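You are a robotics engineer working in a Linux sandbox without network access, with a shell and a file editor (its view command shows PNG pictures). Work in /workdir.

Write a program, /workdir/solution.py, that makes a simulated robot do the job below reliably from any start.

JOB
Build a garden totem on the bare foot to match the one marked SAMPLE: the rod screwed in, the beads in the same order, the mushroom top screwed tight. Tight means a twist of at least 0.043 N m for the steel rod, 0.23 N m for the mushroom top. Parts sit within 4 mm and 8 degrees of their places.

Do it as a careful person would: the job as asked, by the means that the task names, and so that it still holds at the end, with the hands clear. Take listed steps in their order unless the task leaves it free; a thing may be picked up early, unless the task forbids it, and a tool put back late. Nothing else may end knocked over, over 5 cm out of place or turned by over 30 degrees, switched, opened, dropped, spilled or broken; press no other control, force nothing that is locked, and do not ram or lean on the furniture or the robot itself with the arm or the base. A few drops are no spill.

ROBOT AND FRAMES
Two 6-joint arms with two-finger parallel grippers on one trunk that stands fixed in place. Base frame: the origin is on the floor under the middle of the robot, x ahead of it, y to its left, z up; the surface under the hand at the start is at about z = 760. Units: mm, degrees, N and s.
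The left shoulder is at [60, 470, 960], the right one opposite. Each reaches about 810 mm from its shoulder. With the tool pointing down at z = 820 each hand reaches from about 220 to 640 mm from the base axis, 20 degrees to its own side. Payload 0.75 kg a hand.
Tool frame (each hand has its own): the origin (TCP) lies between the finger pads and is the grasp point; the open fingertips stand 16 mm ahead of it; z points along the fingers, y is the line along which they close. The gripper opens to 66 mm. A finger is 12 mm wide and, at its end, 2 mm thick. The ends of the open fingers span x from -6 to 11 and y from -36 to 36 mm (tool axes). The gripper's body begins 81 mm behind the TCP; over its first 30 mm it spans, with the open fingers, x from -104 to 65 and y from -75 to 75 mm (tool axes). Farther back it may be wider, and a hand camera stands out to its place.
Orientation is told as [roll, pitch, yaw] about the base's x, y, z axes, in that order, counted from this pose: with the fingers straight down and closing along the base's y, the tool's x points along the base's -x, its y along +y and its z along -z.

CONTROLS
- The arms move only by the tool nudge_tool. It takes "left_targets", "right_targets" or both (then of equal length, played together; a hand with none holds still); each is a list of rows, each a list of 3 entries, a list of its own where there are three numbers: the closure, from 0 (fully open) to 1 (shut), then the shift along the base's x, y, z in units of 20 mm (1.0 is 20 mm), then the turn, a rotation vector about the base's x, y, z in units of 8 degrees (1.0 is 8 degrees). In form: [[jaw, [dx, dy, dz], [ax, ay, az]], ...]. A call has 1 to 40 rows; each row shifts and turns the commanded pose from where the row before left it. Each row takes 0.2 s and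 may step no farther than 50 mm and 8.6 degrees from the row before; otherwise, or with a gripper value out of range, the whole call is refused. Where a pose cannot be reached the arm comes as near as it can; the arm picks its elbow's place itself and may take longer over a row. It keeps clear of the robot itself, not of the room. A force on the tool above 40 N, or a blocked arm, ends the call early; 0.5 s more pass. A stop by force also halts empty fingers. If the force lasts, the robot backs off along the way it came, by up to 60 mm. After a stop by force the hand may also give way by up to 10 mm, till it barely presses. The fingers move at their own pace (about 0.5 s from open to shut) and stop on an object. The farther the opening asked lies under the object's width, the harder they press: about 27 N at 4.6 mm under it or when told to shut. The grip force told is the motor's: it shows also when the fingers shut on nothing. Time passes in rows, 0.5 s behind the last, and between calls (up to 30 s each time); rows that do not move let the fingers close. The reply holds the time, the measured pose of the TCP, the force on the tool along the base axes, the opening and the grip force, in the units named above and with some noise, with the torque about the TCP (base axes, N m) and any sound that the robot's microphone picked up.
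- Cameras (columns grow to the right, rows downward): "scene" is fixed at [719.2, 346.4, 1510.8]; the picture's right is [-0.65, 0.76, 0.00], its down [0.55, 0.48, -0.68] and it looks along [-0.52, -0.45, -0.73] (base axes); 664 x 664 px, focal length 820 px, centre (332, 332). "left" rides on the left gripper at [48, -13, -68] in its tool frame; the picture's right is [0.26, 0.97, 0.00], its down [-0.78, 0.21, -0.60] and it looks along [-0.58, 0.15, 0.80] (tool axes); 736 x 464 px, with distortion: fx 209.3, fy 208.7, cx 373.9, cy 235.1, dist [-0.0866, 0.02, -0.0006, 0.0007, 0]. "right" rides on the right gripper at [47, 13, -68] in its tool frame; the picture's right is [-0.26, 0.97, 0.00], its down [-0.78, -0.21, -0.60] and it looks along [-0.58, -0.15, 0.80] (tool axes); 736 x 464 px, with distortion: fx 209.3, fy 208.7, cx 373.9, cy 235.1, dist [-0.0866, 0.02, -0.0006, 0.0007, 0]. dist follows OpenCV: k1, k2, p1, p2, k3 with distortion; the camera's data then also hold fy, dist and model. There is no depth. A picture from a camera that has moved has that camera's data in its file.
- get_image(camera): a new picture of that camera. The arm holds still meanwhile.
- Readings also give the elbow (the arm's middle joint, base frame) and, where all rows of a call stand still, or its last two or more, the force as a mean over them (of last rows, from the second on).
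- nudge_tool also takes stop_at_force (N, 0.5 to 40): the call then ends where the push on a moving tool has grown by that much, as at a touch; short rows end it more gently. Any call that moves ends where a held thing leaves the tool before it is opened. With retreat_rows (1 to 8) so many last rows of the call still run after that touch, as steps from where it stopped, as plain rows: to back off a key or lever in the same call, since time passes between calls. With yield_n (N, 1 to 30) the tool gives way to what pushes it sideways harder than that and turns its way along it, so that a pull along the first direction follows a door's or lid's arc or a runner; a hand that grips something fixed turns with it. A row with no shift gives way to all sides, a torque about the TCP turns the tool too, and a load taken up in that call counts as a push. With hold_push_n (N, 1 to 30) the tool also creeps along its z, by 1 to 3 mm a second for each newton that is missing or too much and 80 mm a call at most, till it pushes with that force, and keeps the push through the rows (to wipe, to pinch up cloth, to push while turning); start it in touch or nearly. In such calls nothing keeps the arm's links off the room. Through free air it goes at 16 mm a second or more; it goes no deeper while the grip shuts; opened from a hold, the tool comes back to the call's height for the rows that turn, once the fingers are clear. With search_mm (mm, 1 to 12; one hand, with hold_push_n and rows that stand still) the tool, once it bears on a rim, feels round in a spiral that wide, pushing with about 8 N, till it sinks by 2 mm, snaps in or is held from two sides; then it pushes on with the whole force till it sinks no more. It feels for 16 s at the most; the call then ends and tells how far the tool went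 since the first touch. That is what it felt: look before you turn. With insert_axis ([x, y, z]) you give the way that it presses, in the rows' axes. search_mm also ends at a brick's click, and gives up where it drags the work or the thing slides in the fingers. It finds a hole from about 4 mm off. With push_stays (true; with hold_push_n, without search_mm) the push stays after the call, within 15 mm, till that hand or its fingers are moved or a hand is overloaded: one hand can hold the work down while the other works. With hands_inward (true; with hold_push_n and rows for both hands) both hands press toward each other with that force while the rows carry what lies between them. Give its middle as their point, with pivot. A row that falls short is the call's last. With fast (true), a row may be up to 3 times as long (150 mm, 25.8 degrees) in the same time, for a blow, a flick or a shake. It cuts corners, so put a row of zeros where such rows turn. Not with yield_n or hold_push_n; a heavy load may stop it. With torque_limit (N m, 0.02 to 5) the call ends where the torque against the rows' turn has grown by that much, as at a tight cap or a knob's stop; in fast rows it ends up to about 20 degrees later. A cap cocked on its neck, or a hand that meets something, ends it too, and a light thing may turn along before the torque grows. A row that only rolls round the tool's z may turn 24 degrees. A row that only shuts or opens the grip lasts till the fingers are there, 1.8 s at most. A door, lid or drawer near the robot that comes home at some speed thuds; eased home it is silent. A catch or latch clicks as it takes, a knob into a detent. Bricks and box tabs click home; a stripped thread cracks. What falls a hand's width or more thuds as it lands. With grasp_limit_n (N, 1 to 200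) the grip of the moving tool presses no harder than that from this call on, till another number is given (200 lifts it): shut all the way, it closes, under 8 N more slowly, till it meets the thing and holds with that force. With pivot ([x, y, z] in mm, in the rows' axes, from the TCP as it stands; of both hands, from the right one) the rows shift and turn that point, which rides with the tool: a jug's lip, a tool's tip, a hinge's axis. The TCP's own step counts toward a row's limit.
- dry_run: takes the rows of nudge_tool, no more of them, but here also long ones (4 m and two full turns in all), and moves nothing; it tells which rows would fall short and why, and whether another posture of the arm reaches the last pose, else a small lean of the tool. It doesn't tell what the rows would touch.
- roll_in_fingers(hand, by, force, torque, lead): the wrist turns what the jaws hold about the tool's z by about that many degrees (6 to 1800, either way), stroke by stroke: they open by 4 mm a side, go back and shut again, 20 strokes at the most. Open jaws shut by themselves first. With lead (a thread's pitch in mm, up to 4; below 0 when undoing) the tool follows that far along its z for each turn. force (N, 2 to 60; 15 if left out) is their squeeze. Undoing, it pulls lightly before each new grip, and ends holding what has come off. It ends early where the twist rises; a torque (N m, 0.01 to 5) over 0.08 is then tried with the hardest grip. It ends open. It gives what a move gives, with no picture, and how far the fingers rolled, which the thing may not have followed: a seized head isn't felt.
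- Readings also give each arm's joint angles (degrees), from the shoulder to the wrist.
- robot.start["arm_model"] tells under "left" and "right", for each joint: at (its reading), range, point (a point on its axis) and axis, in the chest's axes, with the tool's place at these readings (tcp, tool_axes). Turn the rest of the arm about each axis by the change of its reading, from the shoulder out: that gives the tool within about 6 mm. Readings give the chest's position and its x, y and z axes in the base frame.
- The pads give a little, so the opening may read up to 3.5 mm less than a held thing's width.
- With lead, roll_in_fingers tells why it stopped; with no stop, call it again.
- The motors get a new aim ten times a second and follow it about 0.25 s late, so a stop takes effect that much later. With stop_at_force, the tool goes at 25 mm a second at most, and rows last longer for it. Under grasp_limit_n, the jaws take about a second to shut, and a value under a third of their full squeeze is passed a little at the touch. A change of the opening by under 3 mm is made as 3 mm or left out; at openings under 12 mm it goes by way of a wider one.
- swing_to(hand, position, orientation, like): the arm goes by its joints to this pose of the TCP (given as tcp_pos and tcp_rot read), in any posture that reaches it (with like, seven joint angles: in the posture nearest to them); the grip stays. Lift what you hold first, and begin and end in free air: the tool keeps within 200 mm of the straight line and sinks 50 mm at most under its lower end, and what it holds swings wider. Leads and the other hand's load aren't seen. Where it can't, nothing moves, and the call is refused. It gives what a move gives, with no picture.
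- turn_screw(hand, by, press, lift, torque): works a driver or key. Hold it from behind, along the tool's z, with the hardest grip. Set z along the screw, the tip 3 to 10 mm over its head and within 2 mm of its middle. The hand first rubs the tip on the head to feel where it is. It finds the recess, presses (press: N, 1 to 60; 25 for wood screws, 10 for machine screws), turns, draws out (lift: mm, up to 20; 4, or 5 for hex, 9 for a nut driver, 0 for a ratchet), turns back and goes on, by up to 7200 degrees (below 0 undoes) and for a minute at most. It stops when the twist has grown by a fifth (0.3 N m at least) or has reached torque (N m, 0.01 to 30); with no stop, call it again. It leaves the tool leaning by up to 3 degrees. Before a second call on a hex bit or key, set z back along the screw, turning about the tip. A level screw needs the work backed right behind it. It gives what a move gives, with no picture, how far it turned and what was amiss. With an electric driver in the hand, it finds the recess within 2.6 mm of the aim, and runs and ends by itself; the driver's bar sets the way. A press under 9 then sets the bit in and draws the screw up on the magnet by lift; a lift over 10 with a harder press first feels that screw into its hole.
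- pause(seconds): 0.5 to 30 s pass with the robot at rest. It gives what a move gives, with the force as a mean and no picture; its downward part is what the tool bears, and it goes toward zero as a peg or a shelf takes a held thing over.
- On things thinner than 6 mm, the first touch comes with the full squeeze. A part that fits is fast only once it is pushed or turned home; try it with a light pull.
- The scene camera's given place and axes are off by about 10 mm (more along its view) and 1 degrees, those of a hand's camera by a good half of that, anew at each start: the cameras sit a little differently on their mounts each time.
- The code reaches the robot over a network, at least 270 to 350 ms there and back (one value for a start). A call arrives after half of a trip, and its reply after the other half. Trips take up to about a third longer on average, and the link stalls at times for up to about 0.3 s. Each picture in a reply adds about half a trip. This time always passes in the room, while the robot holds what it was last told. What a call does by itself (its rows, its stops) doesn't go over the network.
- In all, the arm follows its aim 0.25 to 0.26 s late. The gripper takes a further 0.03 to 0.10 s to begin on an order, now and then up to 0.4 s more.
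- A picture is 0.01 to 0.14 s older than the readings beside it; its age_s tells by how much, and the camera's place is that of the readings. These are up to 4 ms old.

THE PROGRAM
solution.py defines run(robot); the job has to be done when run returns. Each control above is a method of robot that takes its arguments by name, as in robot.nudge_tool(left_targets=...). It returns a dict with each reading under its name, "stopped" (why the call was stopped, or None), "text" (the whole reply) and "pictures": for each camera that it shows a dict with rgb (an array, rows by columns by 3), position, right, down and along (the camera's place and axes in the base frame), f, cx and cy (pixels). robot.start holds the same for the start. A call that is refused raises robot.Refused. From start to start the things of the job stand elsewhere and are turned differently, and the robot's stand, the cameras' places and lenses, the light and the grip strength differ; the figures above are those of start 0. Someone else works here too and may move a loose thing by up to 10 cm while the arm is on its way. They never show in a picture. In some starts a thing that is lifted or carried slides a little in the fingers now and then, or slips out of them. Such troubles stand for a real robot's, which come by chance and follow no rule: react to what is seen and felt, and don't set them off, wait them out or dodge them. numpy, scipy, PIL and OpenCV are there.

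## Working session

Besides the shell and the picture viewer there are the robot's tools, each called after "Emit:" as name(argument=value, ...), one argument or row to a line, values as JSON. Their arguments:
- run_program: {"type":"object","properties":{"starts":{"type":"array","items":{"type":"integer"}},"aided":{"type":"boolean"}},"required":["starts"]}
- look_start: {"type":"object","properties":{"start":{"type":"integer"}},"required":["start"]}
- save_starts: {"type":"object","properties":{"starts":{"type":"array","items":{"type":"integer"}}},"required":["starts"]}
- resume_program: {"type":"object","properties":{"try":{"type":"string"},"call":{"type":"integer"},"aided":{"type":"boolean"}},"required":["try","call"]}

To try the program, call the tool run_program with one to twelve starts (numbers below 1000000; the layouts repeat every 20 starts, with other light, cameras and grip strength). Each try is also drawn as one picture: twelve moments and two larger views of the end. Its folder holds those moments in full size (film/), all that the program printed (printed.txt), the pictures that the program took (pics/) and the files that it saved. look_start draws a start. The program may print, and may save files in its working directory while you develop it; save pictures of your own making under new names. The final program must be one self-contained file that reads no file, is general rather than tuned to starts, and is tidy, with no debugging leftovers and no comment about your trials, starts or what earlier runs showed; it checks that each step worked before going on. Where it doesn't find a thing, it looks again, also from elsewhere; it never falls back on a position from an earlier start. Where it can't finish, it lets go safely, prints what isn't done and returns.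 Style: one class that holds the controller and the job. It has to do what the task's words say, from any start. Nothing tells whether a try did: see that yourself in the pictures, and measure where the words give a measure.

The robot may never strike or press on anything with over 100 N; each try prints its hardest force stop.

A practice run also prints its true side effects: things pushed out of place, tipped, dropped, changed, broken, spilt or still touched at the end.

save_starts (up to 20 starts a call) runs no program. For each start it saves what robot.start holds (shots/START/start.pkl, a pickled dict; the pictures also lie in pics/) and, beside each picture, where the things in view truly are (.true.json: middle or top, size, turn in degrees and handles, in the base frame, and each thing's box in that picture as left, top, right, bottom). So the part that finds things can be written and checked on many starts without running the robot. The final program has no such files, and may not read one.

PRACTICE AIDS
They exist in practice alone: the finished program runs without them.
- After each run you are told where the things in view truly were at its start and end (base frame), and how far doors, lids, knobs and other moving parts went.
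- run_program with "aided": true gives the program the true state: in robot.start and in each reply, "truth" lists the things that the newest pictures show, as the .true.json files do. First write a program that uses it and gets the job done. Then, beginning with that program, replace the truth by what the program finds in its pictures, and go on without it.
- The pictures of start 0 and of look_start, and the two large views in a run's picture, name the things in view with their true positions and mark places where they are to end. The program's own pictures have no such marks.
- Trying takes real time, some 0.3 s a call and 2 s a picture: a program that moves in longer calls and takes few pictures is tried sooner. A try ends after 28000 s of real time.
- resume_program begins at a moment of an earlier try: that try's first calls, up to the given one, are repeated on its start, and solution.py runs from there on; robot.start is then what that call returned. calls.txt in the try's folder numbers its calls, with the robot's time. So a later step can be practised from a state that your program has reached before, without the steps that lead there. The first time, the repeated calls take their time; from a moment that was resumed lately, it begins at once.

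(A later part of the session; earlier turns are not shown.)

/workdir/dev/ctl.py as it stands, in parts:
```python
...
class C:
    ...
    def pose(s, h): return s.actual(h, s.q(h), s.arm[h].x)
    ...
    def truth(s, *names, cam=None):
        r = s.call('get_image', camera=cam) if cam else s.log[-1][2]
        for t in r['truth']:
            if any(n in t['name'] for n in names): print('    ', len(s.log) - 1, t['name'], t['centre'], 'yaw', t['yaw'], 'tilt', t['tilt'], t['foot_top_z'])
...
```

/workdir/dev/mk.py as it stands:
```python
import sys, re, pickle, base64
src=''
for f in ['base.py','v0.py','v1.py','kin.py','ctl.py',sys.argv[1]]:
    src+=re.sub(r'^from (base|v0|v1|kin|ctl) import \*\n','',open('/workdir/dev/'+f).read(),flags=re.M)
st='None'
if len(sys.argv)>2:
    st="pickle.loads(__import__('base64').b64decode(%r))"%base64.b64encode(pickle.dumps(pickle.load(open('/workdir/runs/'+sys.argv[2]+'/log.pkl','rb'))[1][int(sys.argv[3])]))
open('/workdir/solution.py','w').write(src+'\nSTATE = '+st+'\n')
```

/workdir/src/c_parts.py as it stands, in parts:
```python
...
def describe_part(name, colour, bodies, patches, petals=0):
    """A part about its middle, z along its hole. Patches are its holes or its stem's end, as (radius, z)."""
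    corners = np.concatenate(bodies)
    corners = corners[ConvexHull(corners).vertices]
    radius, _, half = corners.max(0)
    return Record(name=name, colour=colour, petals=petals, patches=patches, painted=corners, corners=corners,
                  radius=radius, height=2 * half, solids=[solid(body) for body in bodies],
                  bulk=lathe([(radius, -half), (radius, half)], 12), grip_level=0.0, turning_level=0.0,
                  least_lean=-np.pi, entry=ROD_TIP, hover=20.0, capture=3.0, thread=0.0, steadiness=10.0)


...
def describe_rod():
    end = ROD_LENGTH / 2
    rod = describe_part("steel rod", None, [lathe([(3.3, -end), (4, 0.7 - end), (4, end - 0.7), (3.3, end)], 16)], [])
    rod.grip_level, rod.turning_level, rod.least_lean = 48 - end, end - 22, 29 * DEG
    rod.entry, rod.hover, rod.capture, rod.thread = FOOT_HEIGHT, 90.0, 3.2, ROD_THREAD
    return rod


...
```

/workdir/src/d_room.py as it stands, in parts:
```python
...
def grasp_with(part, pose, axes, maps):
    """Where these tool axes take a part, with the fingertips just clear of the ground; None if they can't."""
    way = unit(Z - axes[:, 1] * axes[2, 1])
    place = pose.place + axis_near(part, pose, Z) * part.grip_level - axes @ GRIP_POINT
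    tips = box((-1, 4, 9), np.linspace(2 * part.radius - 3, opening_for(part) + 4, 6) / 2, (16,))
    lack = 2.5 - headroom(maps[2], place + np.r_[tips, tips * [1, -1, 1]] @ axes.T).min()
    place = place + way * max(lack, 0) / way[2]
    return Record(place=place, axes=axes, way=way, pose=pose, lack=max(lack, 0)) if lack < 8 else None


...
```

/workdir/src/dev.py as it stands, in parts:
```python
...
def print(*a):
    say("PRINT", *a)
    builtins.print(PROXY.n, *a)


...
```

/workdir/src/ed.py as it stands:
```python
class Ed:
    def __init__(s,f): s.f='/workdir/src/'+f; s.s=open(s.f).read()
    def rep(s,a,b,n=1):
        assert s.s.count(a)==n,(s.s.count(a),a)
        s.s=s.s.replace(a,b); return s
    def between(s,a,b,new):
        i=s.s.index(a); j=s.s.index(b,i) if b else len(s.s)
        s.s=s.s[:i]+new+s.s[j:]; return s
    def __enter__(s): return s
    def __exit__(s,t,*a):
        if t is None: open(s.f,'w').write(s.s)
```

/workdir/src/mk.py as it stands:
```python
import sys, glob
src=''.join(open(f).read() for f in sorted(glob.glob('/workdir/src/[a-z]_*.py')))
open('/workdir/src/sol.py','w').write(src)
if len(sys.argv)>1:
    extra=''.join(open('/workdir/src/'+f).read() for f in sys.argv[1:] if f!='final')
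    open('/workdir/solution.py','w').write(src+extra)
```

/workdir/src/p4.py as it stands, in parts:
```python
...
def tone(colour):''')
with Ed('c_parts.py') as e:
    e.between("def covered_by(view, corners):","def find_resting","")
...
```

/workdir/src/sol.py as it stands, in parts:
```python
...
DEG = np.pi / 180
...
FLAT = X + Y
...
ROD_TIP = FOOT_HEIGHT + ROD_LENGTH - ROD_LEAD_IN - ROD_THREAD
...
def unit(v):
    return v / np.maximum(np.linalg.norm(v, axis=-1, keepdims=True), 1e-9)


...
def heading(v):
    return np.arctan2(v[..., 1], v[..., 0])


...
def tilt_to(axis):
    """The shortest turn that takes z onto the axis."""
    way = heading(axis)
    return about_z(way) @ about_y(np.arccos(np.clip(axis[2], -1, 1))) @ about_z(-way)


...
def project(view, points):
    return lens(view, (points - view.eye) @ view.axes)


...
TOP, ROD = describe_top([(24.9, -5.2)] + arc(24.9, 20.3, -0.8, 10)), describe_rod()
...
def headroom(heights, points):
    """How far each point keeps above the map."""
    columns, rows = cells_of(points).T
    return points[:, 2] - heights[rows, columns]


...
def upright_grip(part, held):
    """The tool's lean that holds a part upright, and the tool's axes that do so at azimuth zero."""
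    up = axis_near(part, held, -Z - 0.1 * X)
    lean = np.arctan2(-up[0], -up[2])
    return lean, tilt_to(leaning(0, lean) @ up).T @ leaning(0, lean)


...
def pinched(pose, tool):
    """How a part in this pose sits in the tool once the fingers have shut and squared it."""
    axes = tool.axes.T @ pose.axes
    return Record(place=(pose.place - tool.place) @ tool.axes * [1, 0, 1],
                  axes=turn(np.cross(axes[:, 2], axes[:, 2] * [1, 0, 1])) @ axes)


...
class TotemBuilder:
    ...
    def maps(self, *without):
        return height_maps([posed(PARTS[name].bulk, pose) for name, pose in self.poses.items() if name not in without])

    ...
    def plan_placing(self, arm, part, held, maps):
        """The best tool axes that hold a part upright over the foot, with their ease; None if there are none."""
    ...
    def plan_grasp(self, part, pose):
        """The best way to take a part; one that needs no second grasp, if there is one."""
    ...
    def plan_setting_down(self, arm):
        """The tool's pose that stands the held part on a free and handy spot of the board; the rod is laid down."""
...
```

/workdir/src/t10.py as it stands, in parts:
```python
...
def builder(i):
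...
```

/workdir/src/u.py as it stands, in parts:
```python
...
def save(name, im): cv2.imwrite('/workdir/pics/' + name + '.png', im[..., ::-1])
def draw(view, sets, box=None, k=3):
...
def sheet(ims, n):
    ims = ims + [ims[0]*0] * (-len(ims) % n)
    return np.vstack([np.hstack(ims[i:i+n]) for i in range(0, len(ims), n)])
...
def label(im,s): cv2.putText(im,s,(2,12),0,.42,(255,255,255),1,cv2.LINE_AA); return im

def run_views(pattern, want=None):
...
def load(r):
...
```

Emit:
run_program(
  starts=[0,1,2,3,4,5,6,7,9,10,11,12],
  aided=true,
)

```text
start 0: the program ran to its end; ended at 94 s after 43 calls; force stops 0; side effects: none; picture: runs/030_start0/film.png
truly, at the start (base frame, mm): blue bead middle [305.0, -56.0, 785.0], turned 60.0 degrees; yellow bead middle [306.0, -153.0, 778.0], turned -118.0 degrees; green bead middle [484.0, -146.0, 788.0], turned -23.0 degrees; pink bead middle [304.0, 231.0, 768.0], turned 177.0 degrees; purple bead middle [450.0, 66.0, 783.0], turned -89.0 degrees; steel rod middle [415.0, -135.0, 842.0], turned -90.0 degrees; mushroom top middle [369.0, 152.0, 790.0], turned -52.0 degrees; sample totem middle [457.0, -235.0, 866.0], turned -90.0 degrees; bare totem foot middle [425.0, -50.0, 785.0], turned -90.0 degrees; totem board middle [395.0, -50.0, 780.0], turned -90.0 degrees; phone middle [659.0, 183.0, 765.0], turned -126.0 degrees
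truly, at the end (base frame, mm): blue bead middle [305.0, -56.0, 785.0], turned 60.0 degrees; yellow bead middle [306.0, -153.0, 778.0], turned -118.0 degrees; green bead middle [484.0, -146.0, 788.0], turned -23.0 degrees; pink bead middle [304.0, 231.0, 768.0], turned 177.0 degrees; purple bead middle [450.0, 66.0, 783.0], turned -89.0 degrees; steel rod middle [362.0, -22.0, 774.0], turned 174.0 degrees; mushroom top middle [369.0, 152.0, 790.0], turned -52.0 degrees; sample totem middle [457.0, -235.0, 866.0], turned -90.0 degrees

start 1: the program ran to its end; ended at 82 s after 38 calls; force stops 0; side effects: none; picture: runs/030_start1/film.png
truly, at the start (base frame, mm): blue bead middle [348.0, 12.0, 785.0], turned 70.0 degrees; yellow bead middle [464.0, 265.0, 778.0], turned 45.0 degrees; green bead middle [318.0, -141.0, 780.0], turned 175.0 degrees; pink bead middle [526.0, 380.0, 768.0], turned -165.0 degrees; purple bead middle [312.0, 212.0, 777.0], turned 86.0 degrees; steel rod middle [465.0, 15.0, 842.0], turned -90.0 degrees; mushroom top middle [383.0, 100.0, 790.0], turned -101.0 degrees; sample totem middle [507.0, -85.0, 866.0], turned -90.0 degrees; bare totem foot middle [475.0, 100.0, 785.0], turned -90.0 degrees; totem board middle [445.0, 100.0, 780.0], turned -90.0 degrees
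truly, at the end (base frame, mm): blue bead middle [348.0, 12.0, 785.0], turned 70.0 degrees; yellow bead middle [464.0, 265.0, 778.0], turned 45.0 degrees; green bead middle [318.0, -141.0, 780.0], turned 175.0 degrees; pink bead middle [526.0, 380.0, 768.0], turned -165.0 degrees; purple bead middle [312.0, 212.0, 777.0], turned 86.0 degrees; steel rod middle [464.0, 14.0, 842.0], turned -90.0 degrees; mushroom top middle [383.0, 100.0, 790.0], turned -101.0 degrees

start 2: the program ran to its end; ended at 96 s after 43 calls; force stops 0; side effects: none; picture: runs/030_start2/film.png
truly, at the start (base frame, mm): blue bead middle [262.0, 85.0, 785.0], turned 23.0 degrees; yellow bead middle [254.0, 208.0, 778.0], turned 34.0 degrees; green bead middle [256.0, -92.0, 788.0], turned -90.0 degrees; pink bead middle [348.0, 326.0, 778.0], turned 165.0 degrees; purple bead middle [413.0, 9.0, 783.0], turned -170.0 degrees; steel rod middle [365.0, 15.0, 842.0], turned -90.0 degrees; mushroom top middle [453.0, 183.0, 790.0], turned 75.0 degrees; sample totem middle [407.0, -85.0, 866.0], turned -90.0 degrees; bare totem foot middle [375.0, 100.0, 785.0], turned -90.0 degrees; totem board middle [345.0, 100.0, 780.0], turned -90.0 degrees
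truly, at the end (base frame, mm): blue bead middle [262.0, 85.0, 785.0], turned 23.0 degrees; yellow bead middle [254.0, 208.0, 778.0], turned 34.0 degrees; green bead middle [256.0, -92.0, 788.0], turned -90.0 degrees; pink bead middle [348.0, 326.0, 778.0], turned 165.0 degrees; purple bead middle [413.0, 9.0, 783.0], turned -170.0 degrees; steel rod middle [314.0, -27.0, 774.0], turned -30.0 degrees; mushroom top middle [453.0, 183.0, 790.0], turned 75.0 degrees; dusty tile middle [555.0, -550.0, 763.0], turned -104.0 degrees

start 3: the program ran to its end; ended at 80 s after 38 calls; force stops 0; side effects: none; picture: runs/030_start3/film.png
truly, at the start (base frame, mm): blue bead middle [265.0, -36.0, 780.0], turned 18.0 degrees; yellow bead middle [497.0, 324.0, 768.0], turned -156.0 degrees; green bead middle [460.0, -55.0, 788.0], turned 160.0 degrees; pink bead middle [349.0, 273.0, 778.0], turned -24.0 degrees; purple bead middle [380.0, 132.0, 783.0], turned -90.0 degrees; steel rod middle [415.0, -35.0, 842.0], turned -90.0 degrees; mushroom top middle [379.0, 194.0, 790.0], turned -93.0 degrees; sample totem middle [457.0, -135.0, 866.0], turned -90.0 degrees; bare totem foot middle [425.0, 50.0, 785.0], turned -90.0 degrees; totem board middle [395.0, 50.0, 780.0], turned -90.0 degrees
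truly, at the end (base frame, mm): blue bead middle [265.0, -36.0, 780.0], turned 18.0 degrees; yellow bead middle [497.0, 324.0, 768.0], turned -156.0 degrees; green bead middle [460.0, -55.0, 788.0], turned 160.0 degrees; pink bead middle [349.0, 273.0, 778.0], turned -24.0 degrees; purple bead middle [380.0, 132.0, 783.0], turned -90.0 degrees; steel rod middle [398.0, -26.0, 860.0], turned -76.0 degrees; mushroom top middle [379.0, 194.0, 790.0], turned -93.0 degrees

start 4: the program ran to its end; ended at 88 s after 41 calls; force stops 0; side effects: none; picture: runs/030_start4/film.png
truly, at the start (base frame, mm): blue bead middle [380.0, -115.0, 785.0], turned -90.0 degrees; yellow bead middle [547.0, 184.0, 778.0], turned -47.0 degrees; green bead middle [317.0, 58.0, 780.0], turned 138.0 degrees; pink bead middle [384.0, 275.0, 768.0], turned -115.0 degrees; purple bead middle [374.0, -44.0, 783.0], turned 72.0 degrees; steel rod middle [465.0, -85.0, 842.0], turned -90.0 degrees; mushroom top middle [396.0, 98.0, 790.0], turned -19.0 degrees; sample totem middle [507.0, -185.0, 866.0], turned -90.0 degrees; totem board middle [445.0, 0.0, 780.0], turned -90.0 degrees; bare totem foot middle [475.0, 0.0, 785.0], turned -90.0 degrees
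truly, at the end (base frame, mm): blue bead middle [380.0, -115.0, 785.0], turned -90.0 degrees; yellow bead middle [547.0, 184.0, 778.0], turned -47.0 degrees; green bead middle [317.0, 58.0, 780.0], turned 138.0 degrees; pink bead middle [384.0, 275.0, 768.0], turned -115.0 degrees; purple bead middle [374.0, -44.0, 783.0], turned 72.0 degrees; steel rod middle [401.0, -25.0, 789.0], turned -141.0 degrees; mushroom top middle [396.0, 98.0, 790.0], turned -19.0 degrees

start 5: the program ran to its end; ended at 87 s after 45 calls; force stops 0; side effects: none; picture: runs/030_start5/film.png
truly, at the start (base frame, mm): blue bead middle [314.0, -138.0, 780.0], turned -167.0 degrees; yellow bead middle [549.0, 191.0, 778.0], turned -170.0 degrees; green bead middle [420.0, -188.0, 788.0], turned -76.0 degrees; pink bead middle [417.0, 248.0, 774.0], turned -22.0 degrees; purple bead middle [346.0, 105.0, 783.0], turned 134.0 degrees; steel rod middle [465.0, -85.0, 842.0], turned -90.0 degrees; mushroom top middle [365.0, -43.0, 790.0], turned -147.0 degrees; bare totem foot middle [475.0, 0.0, 785.0], turned -90.0 degrees; totem board middle [445.0, 0.0, 780.0], turned -90.0 degrees; sample totem middle [507.0, -185.0, 866.0], turned -90.0 degrees; phone middle [709.0, 233.0, 765.0], turned -126.0 degrees
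truly, at the end (base frame, mm): blue bead middle [314.0, -138.0, 780.0], turned -167.0 degrees; yellow bead middle [549.0, 191.0, 778.0], turned -170.0 degrees; green bead middle [420.0, -188.0, 788.0], turned -76.0 degrees; pink bead middle [417.0, 248.0, 774.0], turned -22.0 degrees; purple bead middle [346.0, 105.0, 783.0], turned 134.0 degrees; steel rod middle [464.0, -85.0, 842.0], turned -90.0 degrees; mushroom top middle [365.0, -43.0, 790.0], turned -147.0 degrees

start 6: the program ran to its end; ended at 83 s after 39 calls; force stops 0; side effects: none; picture: runs/030_start6/film.png
truly, at the start (base frame, mm): blue bead middle [306.0, -317.0, 785.0], turned -117.0 degrees; yellow bead middle [308.0, 71.0, 768.0], turned 58.0 degrees; green bead middle [321.0, -419.0, 788.0], turned 47.0 degrees; pink bead middle [271.0, -199.0, 778.0], turned -116.0 degrees; purple bead middle [249.0, -8.0, 783.0], turned 154.0 degrees; steel rod middle [365.0, -285.0, 842.0], turned -90.0 degrees; mushroom top middle [378.0, -118.0, 790.0], turned 85.0 degrees; sample totem middle [407.0, -385.0, 866.0], turned -90.0 degrees; bare totem foot middle [375.0, -200.0, 785.0], turned -90.0 degrees; totem board middle [345.0, -200.0, 780.0], turned -90.0 degrees
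truly, at the end (base frame, mm): blue bead middle [306.0, -317.0, 785.0], turned -117.0 degrees; yellow bead middle [308.0, 71.0, 768.0], turned 58.0 degrees; green bead middle [321.0, -419.0, 788.0], turned 47.0 degrees; pink bead middle [271.0, -199.0, 778.0], turned -116.0 degrees; purple bead middle [249.0, -8.0, 783.0], turned 154.0 degrees; steel rod middle [365.0, -288.0, 842.0], turned -90.0 degrees; mushroom top middle [378.0, -118.0, 790.0], turned 85.0 degrees; sample totem middle [407.0, -385.0, 866.0], turned -90.0 degrees; bare totem foot middle [375.0, -200.0, 785.0], turned -90.0 degrees; totem board middle [345.0, -200.0, 780.0], turned -90.0 degrees

start 7: the program ran to its end; ended at 74 s after 38 calls; force stops 0; side effects: none; picture: runs/030_start7/film.png
truly, at the start (base frame, mm): blue bead middle [402.0, -65.0, 785.0], turned -94.0 degrees; yellow bead middle [555.0, 155.0, 778.0], turned -90.0 degrees; green bead middle [416.0, 46.0, 788.0], turned -88.0 degrees; pink bead middle [550.0, 341.0, 768.0], turned 26.0 degrees; purple bead middle [399.0, 156.0, 783.0], turned -176.0 degrees; steel rod middle [515.0, -35.0, 842.0], turned -90.0 degrees; mushroom top middle [475.0, 146.0, 790.0], turned -84.0 degrees; sample totem middle [557.0, -135.0, 866.0], turned -90.0 degrees; totem board middle [495.0, 50.0, 780.0], turned -90.0 degrees; bare totem foot middle [525.0, 50.0, 785.0], turned -90.0 degrees
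truly, at the end (base frame, mm): blue bead middle [402.0, -65.0, 785.0], turned -94.0 degrees; yellow bead middle [555.0, 155.0, 778.0], turned -90.0 degrees; green bead middle [416.0, 46.0, 788.0], turned -88.0 degrees; pink bead middle [550.0, 341.0, 768.0], turned 26.0 degrees; purple bead middle [399.0, 156.0, 783.0], turned -176.0 degrees; steel rod middle [515.0, -35.0, 842.0], turned -91.0 degrees; mushroom top middle [475.0, 146.0, 790.0], turned -84.0 degrees

start 9: the program ran to its end; ended at 78 s after 38 calls; force stops 0; side effects: none; picture: runs/030_start9/film.png
truly, at the start (base frame, mm): blue bead middle [439.0, -23.0, 785.0], turned -19.0 degrees; yellow bead middle [375.0, 160.0, 775.0], turned -100.0 degrees; green bead middle [468.0, -123.0, 788.0], turned 126.0 degrees; pink bead middle [507.0, 176.0, 778.0], turned -101.0 degrees; purple bead middle [362.0, -134.0, 773.0], turned 143.0 degrees; steel rod middle [515.0, -35.0, 842.0], turned -90.0 degrees; mushroom top middle [439.0, 70.0, 790.0], turned 1.0 degrees; totem board middle [495.0, 50.0, 780.0], turned -90.0 degrees; bare totem foot middle [525.0, 50.0, 785.0], turned -90.0 degrees; sample totem middle [557.0, -135.0, 866.0], turned -90.0 degrees
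truly, at the end (base frame, mm): blue bead middle [439.0, -23.0, 785.0], turned -19.0 degrees; yellow bead middle [375.0, 160.0, 775.0], turned -100.0 degrees; green bead middle [468.0, -123.0, 788.0], turned 126.0 degrees; pink bead middle [507.0, 176.0, 778.0], turned -101.0 degrees; purple bead middle [362.0, -134.0, 773.0], turned 143.0 degrees; steel rod middle [515.0, -35.0, 842.0], turned -91.0 degrees; mushroom top middle [439.0, 70.0, 790.0], turned 1.0 degrees

start 10: the program ran to its end; ended at 95 s after 41 calls; force stops 0; side effects: none; picture: runs/030_start10/film.png
truly, at the start (base frame, mm): blue bead middle [306.0, -134.0, 785.0], turned 2.0 degrees; yellow bead middle [425.0, 201.0, 773.0], turned 107.0 degrees; green bead middle [470.0, -150.0, 788.0], turned -137.0 degrees; pink bead middle [267.0, 134.0, 773.0], turned 167.0 degrees; purple bead middle [416.0, 123.0, 783.0], turned -10.0 degrees; steel rod middle [415.0, -135.0, 842.0], turned -90.0 degrees; mushroom top middle [298.0, -27.0, 790.0], turned -89.0 degrees; sample totem middle [457.0, -235.0, 866.0], turned -90.0 degrees; bare totem foot middle [425.0, -50.0, 785.0], turned -90.0 degrees; totem board middle [395.0, -50.0, 780.0], turned -90.0 degrees; phone middle [659.0, 183.0, 765.0], turned -126.0 degrees
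truly, at the end (base frame, mm): blue bead middle [306.0, -134.0, 785.0], turned 2.0 degrees; yellow bead middle [425.0, 201.0, 773.0], turned 107.0 degrees; green bead middle [470.0, -150.0, 788.0], turned -137.0 degrees; pink bead middle [267.0, 134.0, 773.0], turned 167.0 degrees; purple bead middle [416.0, 123.0, 783.0], turned -10.0 degrees; steel rod middle [345.0, -44.0, 774.0], turned 5.0 degrees; mushroom top middle [298.0, -27.0, 790.0], turned -89.0 degrees; sample totem middle [457.0, -235.0, 866.0], turned -90.0 degrees

start 11: the program ran to its end; ended at 102 s after 45 calls; force stops 0; side effects: none; picture: runs/030_start11/film.png
truly, at the start (base frame, mm): blue bead middle [376.0, -123.0, 783.0], turned 149.0 degrees; yellow bead middle [515.0, 275.0, 768.0], turned 118.0 degrees; green bead middle [408.0, -205.0, 788.0], turned -89.0 degrees; pink bead middle [436.0, 148.0, 778.0], turned 105.0 degrees; purple bead middle [439.0, 23.0, 783.0], turned 107.0 degrees; steel rod middle [515.0, -85.0, 842.0], turned -90.0 degrees; mushroom top middle [540.0, 128.0, 790.0], turned -49.0 degrees; totem board middle [495.0, 0.0, 780.0], turned -90.0 degrees; bare totem foot middle [525.0, 0.0, 785.0], turned -90.0 degrees; sample totem middle [557.0, -185.0, 866.0], turned -90.0 degrees
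truly, at the end (base frame, mm): blue bead middle [376.0, -123.0, 783.0], turned 149.0 degrees; yellow bead middle [515.0, 275.0, 768.0], turned 118.0 degrees; green bead middle [408.0, -205.0, 788.0], turned -89.0 degrees; pink bead middle [436.0, 148.0, 778.0], turned 105.0 degrees; purple bead middle [439.0, 23.0, 783.0], turned 107.0 degrees; steel rod middle [515.0, -85.0, 842.0], turned -90.0 degrees; mushroom top middle [540.0, 128.0, 790.0], turned -49.0 degrees

start 12: the program ran to its end; ended at 89 s after 42 calls; force stops 0; side effects: none; picture: runs/030_start12/film.png
truly, at the start (base frame, mm): blue bead middle [323.0, 215.0, 782.0], turned 130.0 degrees; yellow bead middle [344.0, 96.0, 778.0], turned 158.0 degrees; green bead middle [351.0, -105.0, 788.0], turned -94.0 degrees; pink bead middle [558.0, 347.0, 774.0], turned -3.0 degrees; purple bead middle [430.0, -81.0, 783.0], turned -153.0 degrees; steel rod middle [465.0, 15.0, 842.0], turned -90.0 degrees; mushroom top middle [518.0, 209.0, 790.0], turned 74.0 degrees; sample totem middle [507.0, -85.0, 866.0], turned -90.0 degrees; totem board middle [445.0, 100.0, 780.0], turned -90.0 degrees; bare totem foot middle [475.0, 100.0, 785.0], turned -90.0 degrees
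truly, at the end (base frame, mm): blue bead middle [323.0, 215.0, 782.0], turned 130.0 degrees; yellow bead middle [344.0, 96.0, 778.0], turned 158.0 degrees; green bead middle [351.0, -105.0, 788.0], turned -94.0 degrees; pink bead middle [558.0, 347.0, 774.0], turned -3.0 degrees; purple bead middle [430.0, -81.0, 783.0], turned -153.0 degrees; steel rod middle [423.0, 3.0, 784.0], turned 151.0 degrees; mushroom top middle [518.0, 209.0, 790.0], turned 74.0 degrees
```

```bash
cd /workdir; for d in runs/030_*; do echo "$(basename $d) $(grep -h 'DROP' $d/log.txt | cut -c11-) $(grep -h ' rod \[' $d/log.txt | grep -v held | tail -1| cut -c11-100) found-in-holder: $(grep -A100 DROP $d/log.txt | grep -c 'st \[')"; done; cd src; cat > t40.py <<'E'
from u import *
ims=[]
for n in (0,2,3,4,6,10,12,1):
    R=run_views('030_start%d'%n)
    r=R[-8]; v=load(r); c=project(v,r.truth['steel rod']['p']); b=(int(c[0])-110,int(c[1])-110,int(c[0])+110,int(c[1])+110)
    ims.append(label(cv2.resize(draw(v,[],b,2),(380,380)),r.tag))
save('lying',sheet(ims,4))
E
python3 t40.py
```

```text
030_start0  DROP kind 2  rod [-63.  28.   4.] t90 y174 found-in-holder: 0
030_start1  DROP kind 1  rod [-11. -86.  72.] t0 y-90 found-in-holder: 5
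030_start10  DROP kind 2  rod [-80.   6.   4.] t90 y5 found-in-holder: 0
030_start11  DROP kind 0  rod [-10. -85.  72.] t0 y-90 found-in-holder: 6
030_start12  DROP kind 3  rod [-52. -97.  14.] t98 y151 found-in-holder: 0
030_start2  DROP kind 3  rod [ -61. -127.    4.] t90 y-30 found-in-holder: 0
030_start3  DROP kind 0  rod [-27. -76.  90.] t17 y-76 found-in-holder: 0
030_start4  DROP kind 2  rod [-74. -25.  19.] t102 y-141 found-in-holder: 0
030_start5  DROP kind 1  rod [-11. -85.  72.] t0 y-90 found-in-holder: 6
030_start6  DROP kind 1  rod [-10. -88.  72.] t2 y-90 found-in-holder: 5
030_start7  DROP kind 1  rod [-10. -85.  72.] t0 y-91 found-in-holder: 6
030_start9  DROP kind 1  rod [-10. -85.  72.] t0 y-91 found-in-holder: 6
```

View /workdir/pics/lying.png

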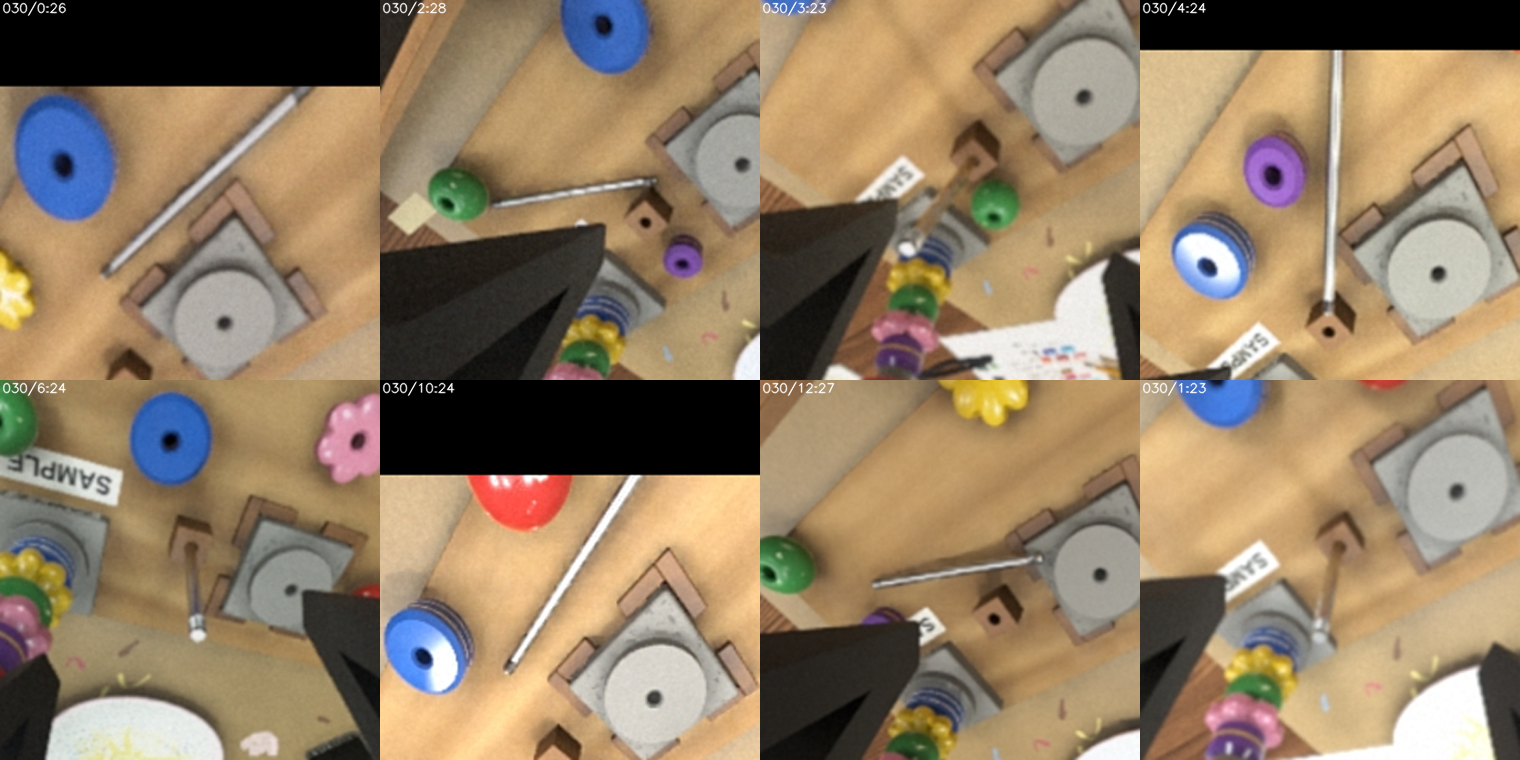

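```bash
cd /workdir/src; cat > t41.py <<'E'
from t10 import *
ch=np.random.default_rng(1)
def lying(b):
    m=b.maps(ROD.name)
    while True:
        c=np.r_[ch.uniform(-120,60),ch.uniform(-170,120),4.]; a=ch.uniform(0,np.pi); w=np.r_[np.cos(a),np.sin(a),0]
        if headroom(m[4],c+np.linspace(-72,72,30)[:,None]*w).min()>3: return Record(place=c,axes=tilt_to(w))
for i in range(20):
    b=builder(i); out=[]; pose=lying(b); t=time.time()
    for k in range(3):
        try:
            b.poses[ROD.name]=pose
            g=b.plan_grasp(ROD,pose); g.held=pinched(g.pose,g); del b.poses[ROD.name]
            pl=b.plan_placing(g.arm,ROD,g.held,b.maps())
            out.append('%s h%d e%.1f lack %.1f L%d %s'%(pose.place[:2].round(),heading(pose.axes[:,2])/DEG,g.ease,g.lack,upright_grip(ROD,g.held)[0]/DEG,'OK' if pl else 'down'))
            if pl: break
            g.arm.part,g.arm.held=ROD,g.held; p,A=b.plan_setting_down(g.arm); c=p+A@g.held.place; w=unit((A@g.held.axes)[:,2]*FLAT); pose=Record(place=c*FLAT+4*Z,axes=tilt_to(w))
        except RuntimeError as e: out.append(str(e).upper()); break
    print(i,' | '.join(out),'%.0fs'%(time.time()-t),flush=True)
E
python3 t41.py
```

```text
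0 THE STEEL ROD CAN'T BE REACHED 0s
1 THE STEEL ROD CAN'T BE REACHED 0s
2 [-90. -61.] h57 e0.5 lack 7.5 L45 OK 0s
3 THE STEEL ROD CAN'T BE REACHED 0s
4 THE STEEL ROD CAN'T BE REACHED 0s
5 [-84. 117.] h136 e1.0 lack 7.9 L90 down | [-80. 120.] h133 e1.0 lack 7.8 L90 down | [-80. 120.] h133 e1.0 lack 7.8 L90 down 2s
6 [-31. 112.] h51 e-2.0 lack 7.6 L90 down | [-110.   90.] h60 e0.7 lack 7.2 L47 OK 1s
7 THE STEEL ROD CAN'T BE REACHED 0s
8 THE STEEL ROD CAN'T BE REACHED 0s
9 [50. 66.] h176 e-0.3 lack 7.3 L47 OK 0s
10 [-68. 105.] h173 e0.6 lack 7.1 L40 OK 0s
11 [-81. -77.] h97 e-1.4 lack 8.0 L45 OK 0s
12 [-103. -109.] h178 e0.7 lack 7.0 L40 OK 0s
13 THE STEEL ROD CAN'T BE REACHED 0s
14 [-73. -56.] h95 e0.6 lack 7.8 L90 down | [-110.    0.] h55 e0.5 lack 7.3 L47 OK 0s
15 [-92. -90.] h75 e1.0 lack 7.7 L90 down | [-80. -90.] h86 e0.1 lack 7.7 L45 OK 1s
16 [-90.  96.] h28 e0.5 lack 7.9 L45 OK 0s
17 [-20.  99.] h0 e0.7 lack 7.9 L60 down | [-110.  150.] h138 e1.0 lack 7.9 L90 down | [ 40. 180.] h152 e1.0 lack 7.6 L90 down 1s
18 [  9. 110.] h137 e0.4 lack 7.9 L59 down | [-110.   60.] h29 e0.7 lack 7.4 L47 OK 1s
19 [-116.  -86.] h140 e0.3 lack 7.8 L40 OK 0s
```

```bash
cd /workdir/src; python3 - <<'E'
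from ed import *
with Ed('c_parts.py') as e:
    e.rep("least_lean=-np.pi, entry=ROD_TIP,","least_lean=-np.pi, tip_room=2.5, entry=ROD_TIP,")
    e.rep("rod.grip_level, rod.turning_level, rod.least_lean = 48 - end, end - 22, 29 * DEG","rod.grip_level, rod.turning_level, rod.least_lean, rod.tip_room = 48 - end, end - 22, 29 * DEG, 0.0")
with Ed('d_room.py') as e:
    e.rep("lack = 2.5 - headroom","lack = part.tip_room - headroom")
E
python3 mk.py; python3 t41.py
```

```text
0 THE STEEL ROD CAN'T BE REACHED 0s
1 THE STEEL ROD CAN'T BE REACHED 0s
2 THE STEEL ROD CAN'T BE REACHED 1s
3 THE STEEL ROD CAN'T BE REACHED 0s
4 THE STEEL ROD CAN'T BE REACHED 0s
5 THE STEEL ROD CAN'T BE REACHED 0s
6 THE STEEL ROD CAN'T BE REACHED 0s
7 THE STEEL ROD CAN'T BE REACHED 0s
8 THE STEEL ROD CAN'T BE REACHED 0s
9 THE STEEL ROD CAN'T BE REACHED 0s
10 THE STEEL ROD CAN'T BE REACHED 1s
11 THE STEEL ROD CAN'T BE REACHED 1s
12 THE STEEL ROD CAN'T BE REACHED 1s
13 THE STEEL ROD CAN'T BE REACHED 0s
14 THE STEEL ROD CAN'T BE REACHED 0s
15 THE STEEL ROD CAN'T BE REACHED 1s
16 THE STEEL ROD CAN'T BE REACHED 1s
17 THE STEEL ROD CAN'T BE REACHED 0s
18 THE STEEL ROD CAN'T BE REACHED 0s
19 THE STEEL ROD CAN'T BE REACHED 0s
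```

```bash
cd /workdir/src; python3 - <<'E'
from ed import *
with Ed('c_parts.py') as e:
    e.rep("tip_room=2.5,","most_lack=8.0,")
    e.rep("rod.least_lean, rod.tip_room = 48 - end, end - 22, 29 * DEG, 0.0","rod.least_lean, rod.most_lack = 48 - end, end - 22, 29 * DEG, 9.0")
with Ed('d_room.py') as e:
    e.rep("lack = part.tip_room - headroom","lack = 2.5 - headroom")
    e.rep("if lack < 8 else","if lack < part.most_lack else")
E
sed -i 's/except RuntimeError as e: out.append(str(e).upper()); break/except RuntimeError as e: out.append("%s h%d "%(pose.place[:2].round(),heading(pose.axes[:,2])\/DEG)+str(e).upper()); break/' t41.py; python3 mk.py; python3 t41.py
```

```text
0 [-116.   25.] h165 THE STEEL ROD CAN'T BE REACHED 0s
1 [-76.  53.] h38 THE STEEL ROD CAN'T BE REACHED 0s
2 [-90. -61.] h57 e0.5 lack 7.5 L45 OK 0s
3 [-119.  -94.] h75 THE STEEL ROD CAN'T BE REACHED 0s
4 [-63. -79.] h103 THE STEEL ROD CAN'T BE REACHED 0s
5 [-84. 117.] h136 e0.8 lack 8.4 L74 down | [-110.  180.] h136 e1.0 lack 8.4 L75 down | [-110.  180.] h136 e1.0 lack 8.4 L75 down 2s
6 [-31. 112.] h51 e-0.2 lack 9.0 L45 OK 0s
7 [ 60. -94.] h152 THE STEEL ROD CAN'T BE REACHED 0s
8 [ -17. -124.] h171 THE STEEL ROD CAN'T BE REACHED 0s
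9 [50. 66.] h176 e0.1 lack 8.4 L47 OK 0s
10 [-68. 105.] h173 e0.6 lack 7.1 L40 OK 0s
11 [-81. -77.] h97 e0.3 lack 8.5 L59 down | [-110.  210.] h-36 e1.0 lack 8.3 L75 down | [-110.  210.] h-36 e1.0 lack 8.3 L75 down 1s
12 [-103. -109.] h178 e0.7 lack 7.0 L40 OK 0s
13 [11. 82.] h8 THE STEEL ROD CAN'T BE REACHED 0s
14 [-73. -56.] h95 e0.7 lack 8.1 L59 down | [-80. 150.] h-35 e1.0 lack 8.0 L75 down | [-20. 210.] h-25 e1.0 lack 8.0 L75 down 1s
15 [-92. -90.] h75 e0.1 lack 9.0 L60 down | [-110.   30.] h5 e0.6 lack 7.0 L45 OK 1s
16 [-90.  96.] h28 e0.5 lack 7.9 L45 OK 0s
17 [-20.  99.] h0 e0.5 lack 8.4 L45 OK 0s
18 [  9. 110.] h137 e0.5 lack 8.4 L59 down | [-110.   60.] h29 e0.7 lack 7.4 L47 OK 1s
19 [-116.  -86.] h140 e0.4 lack 8.6 L40 OK 0s
```

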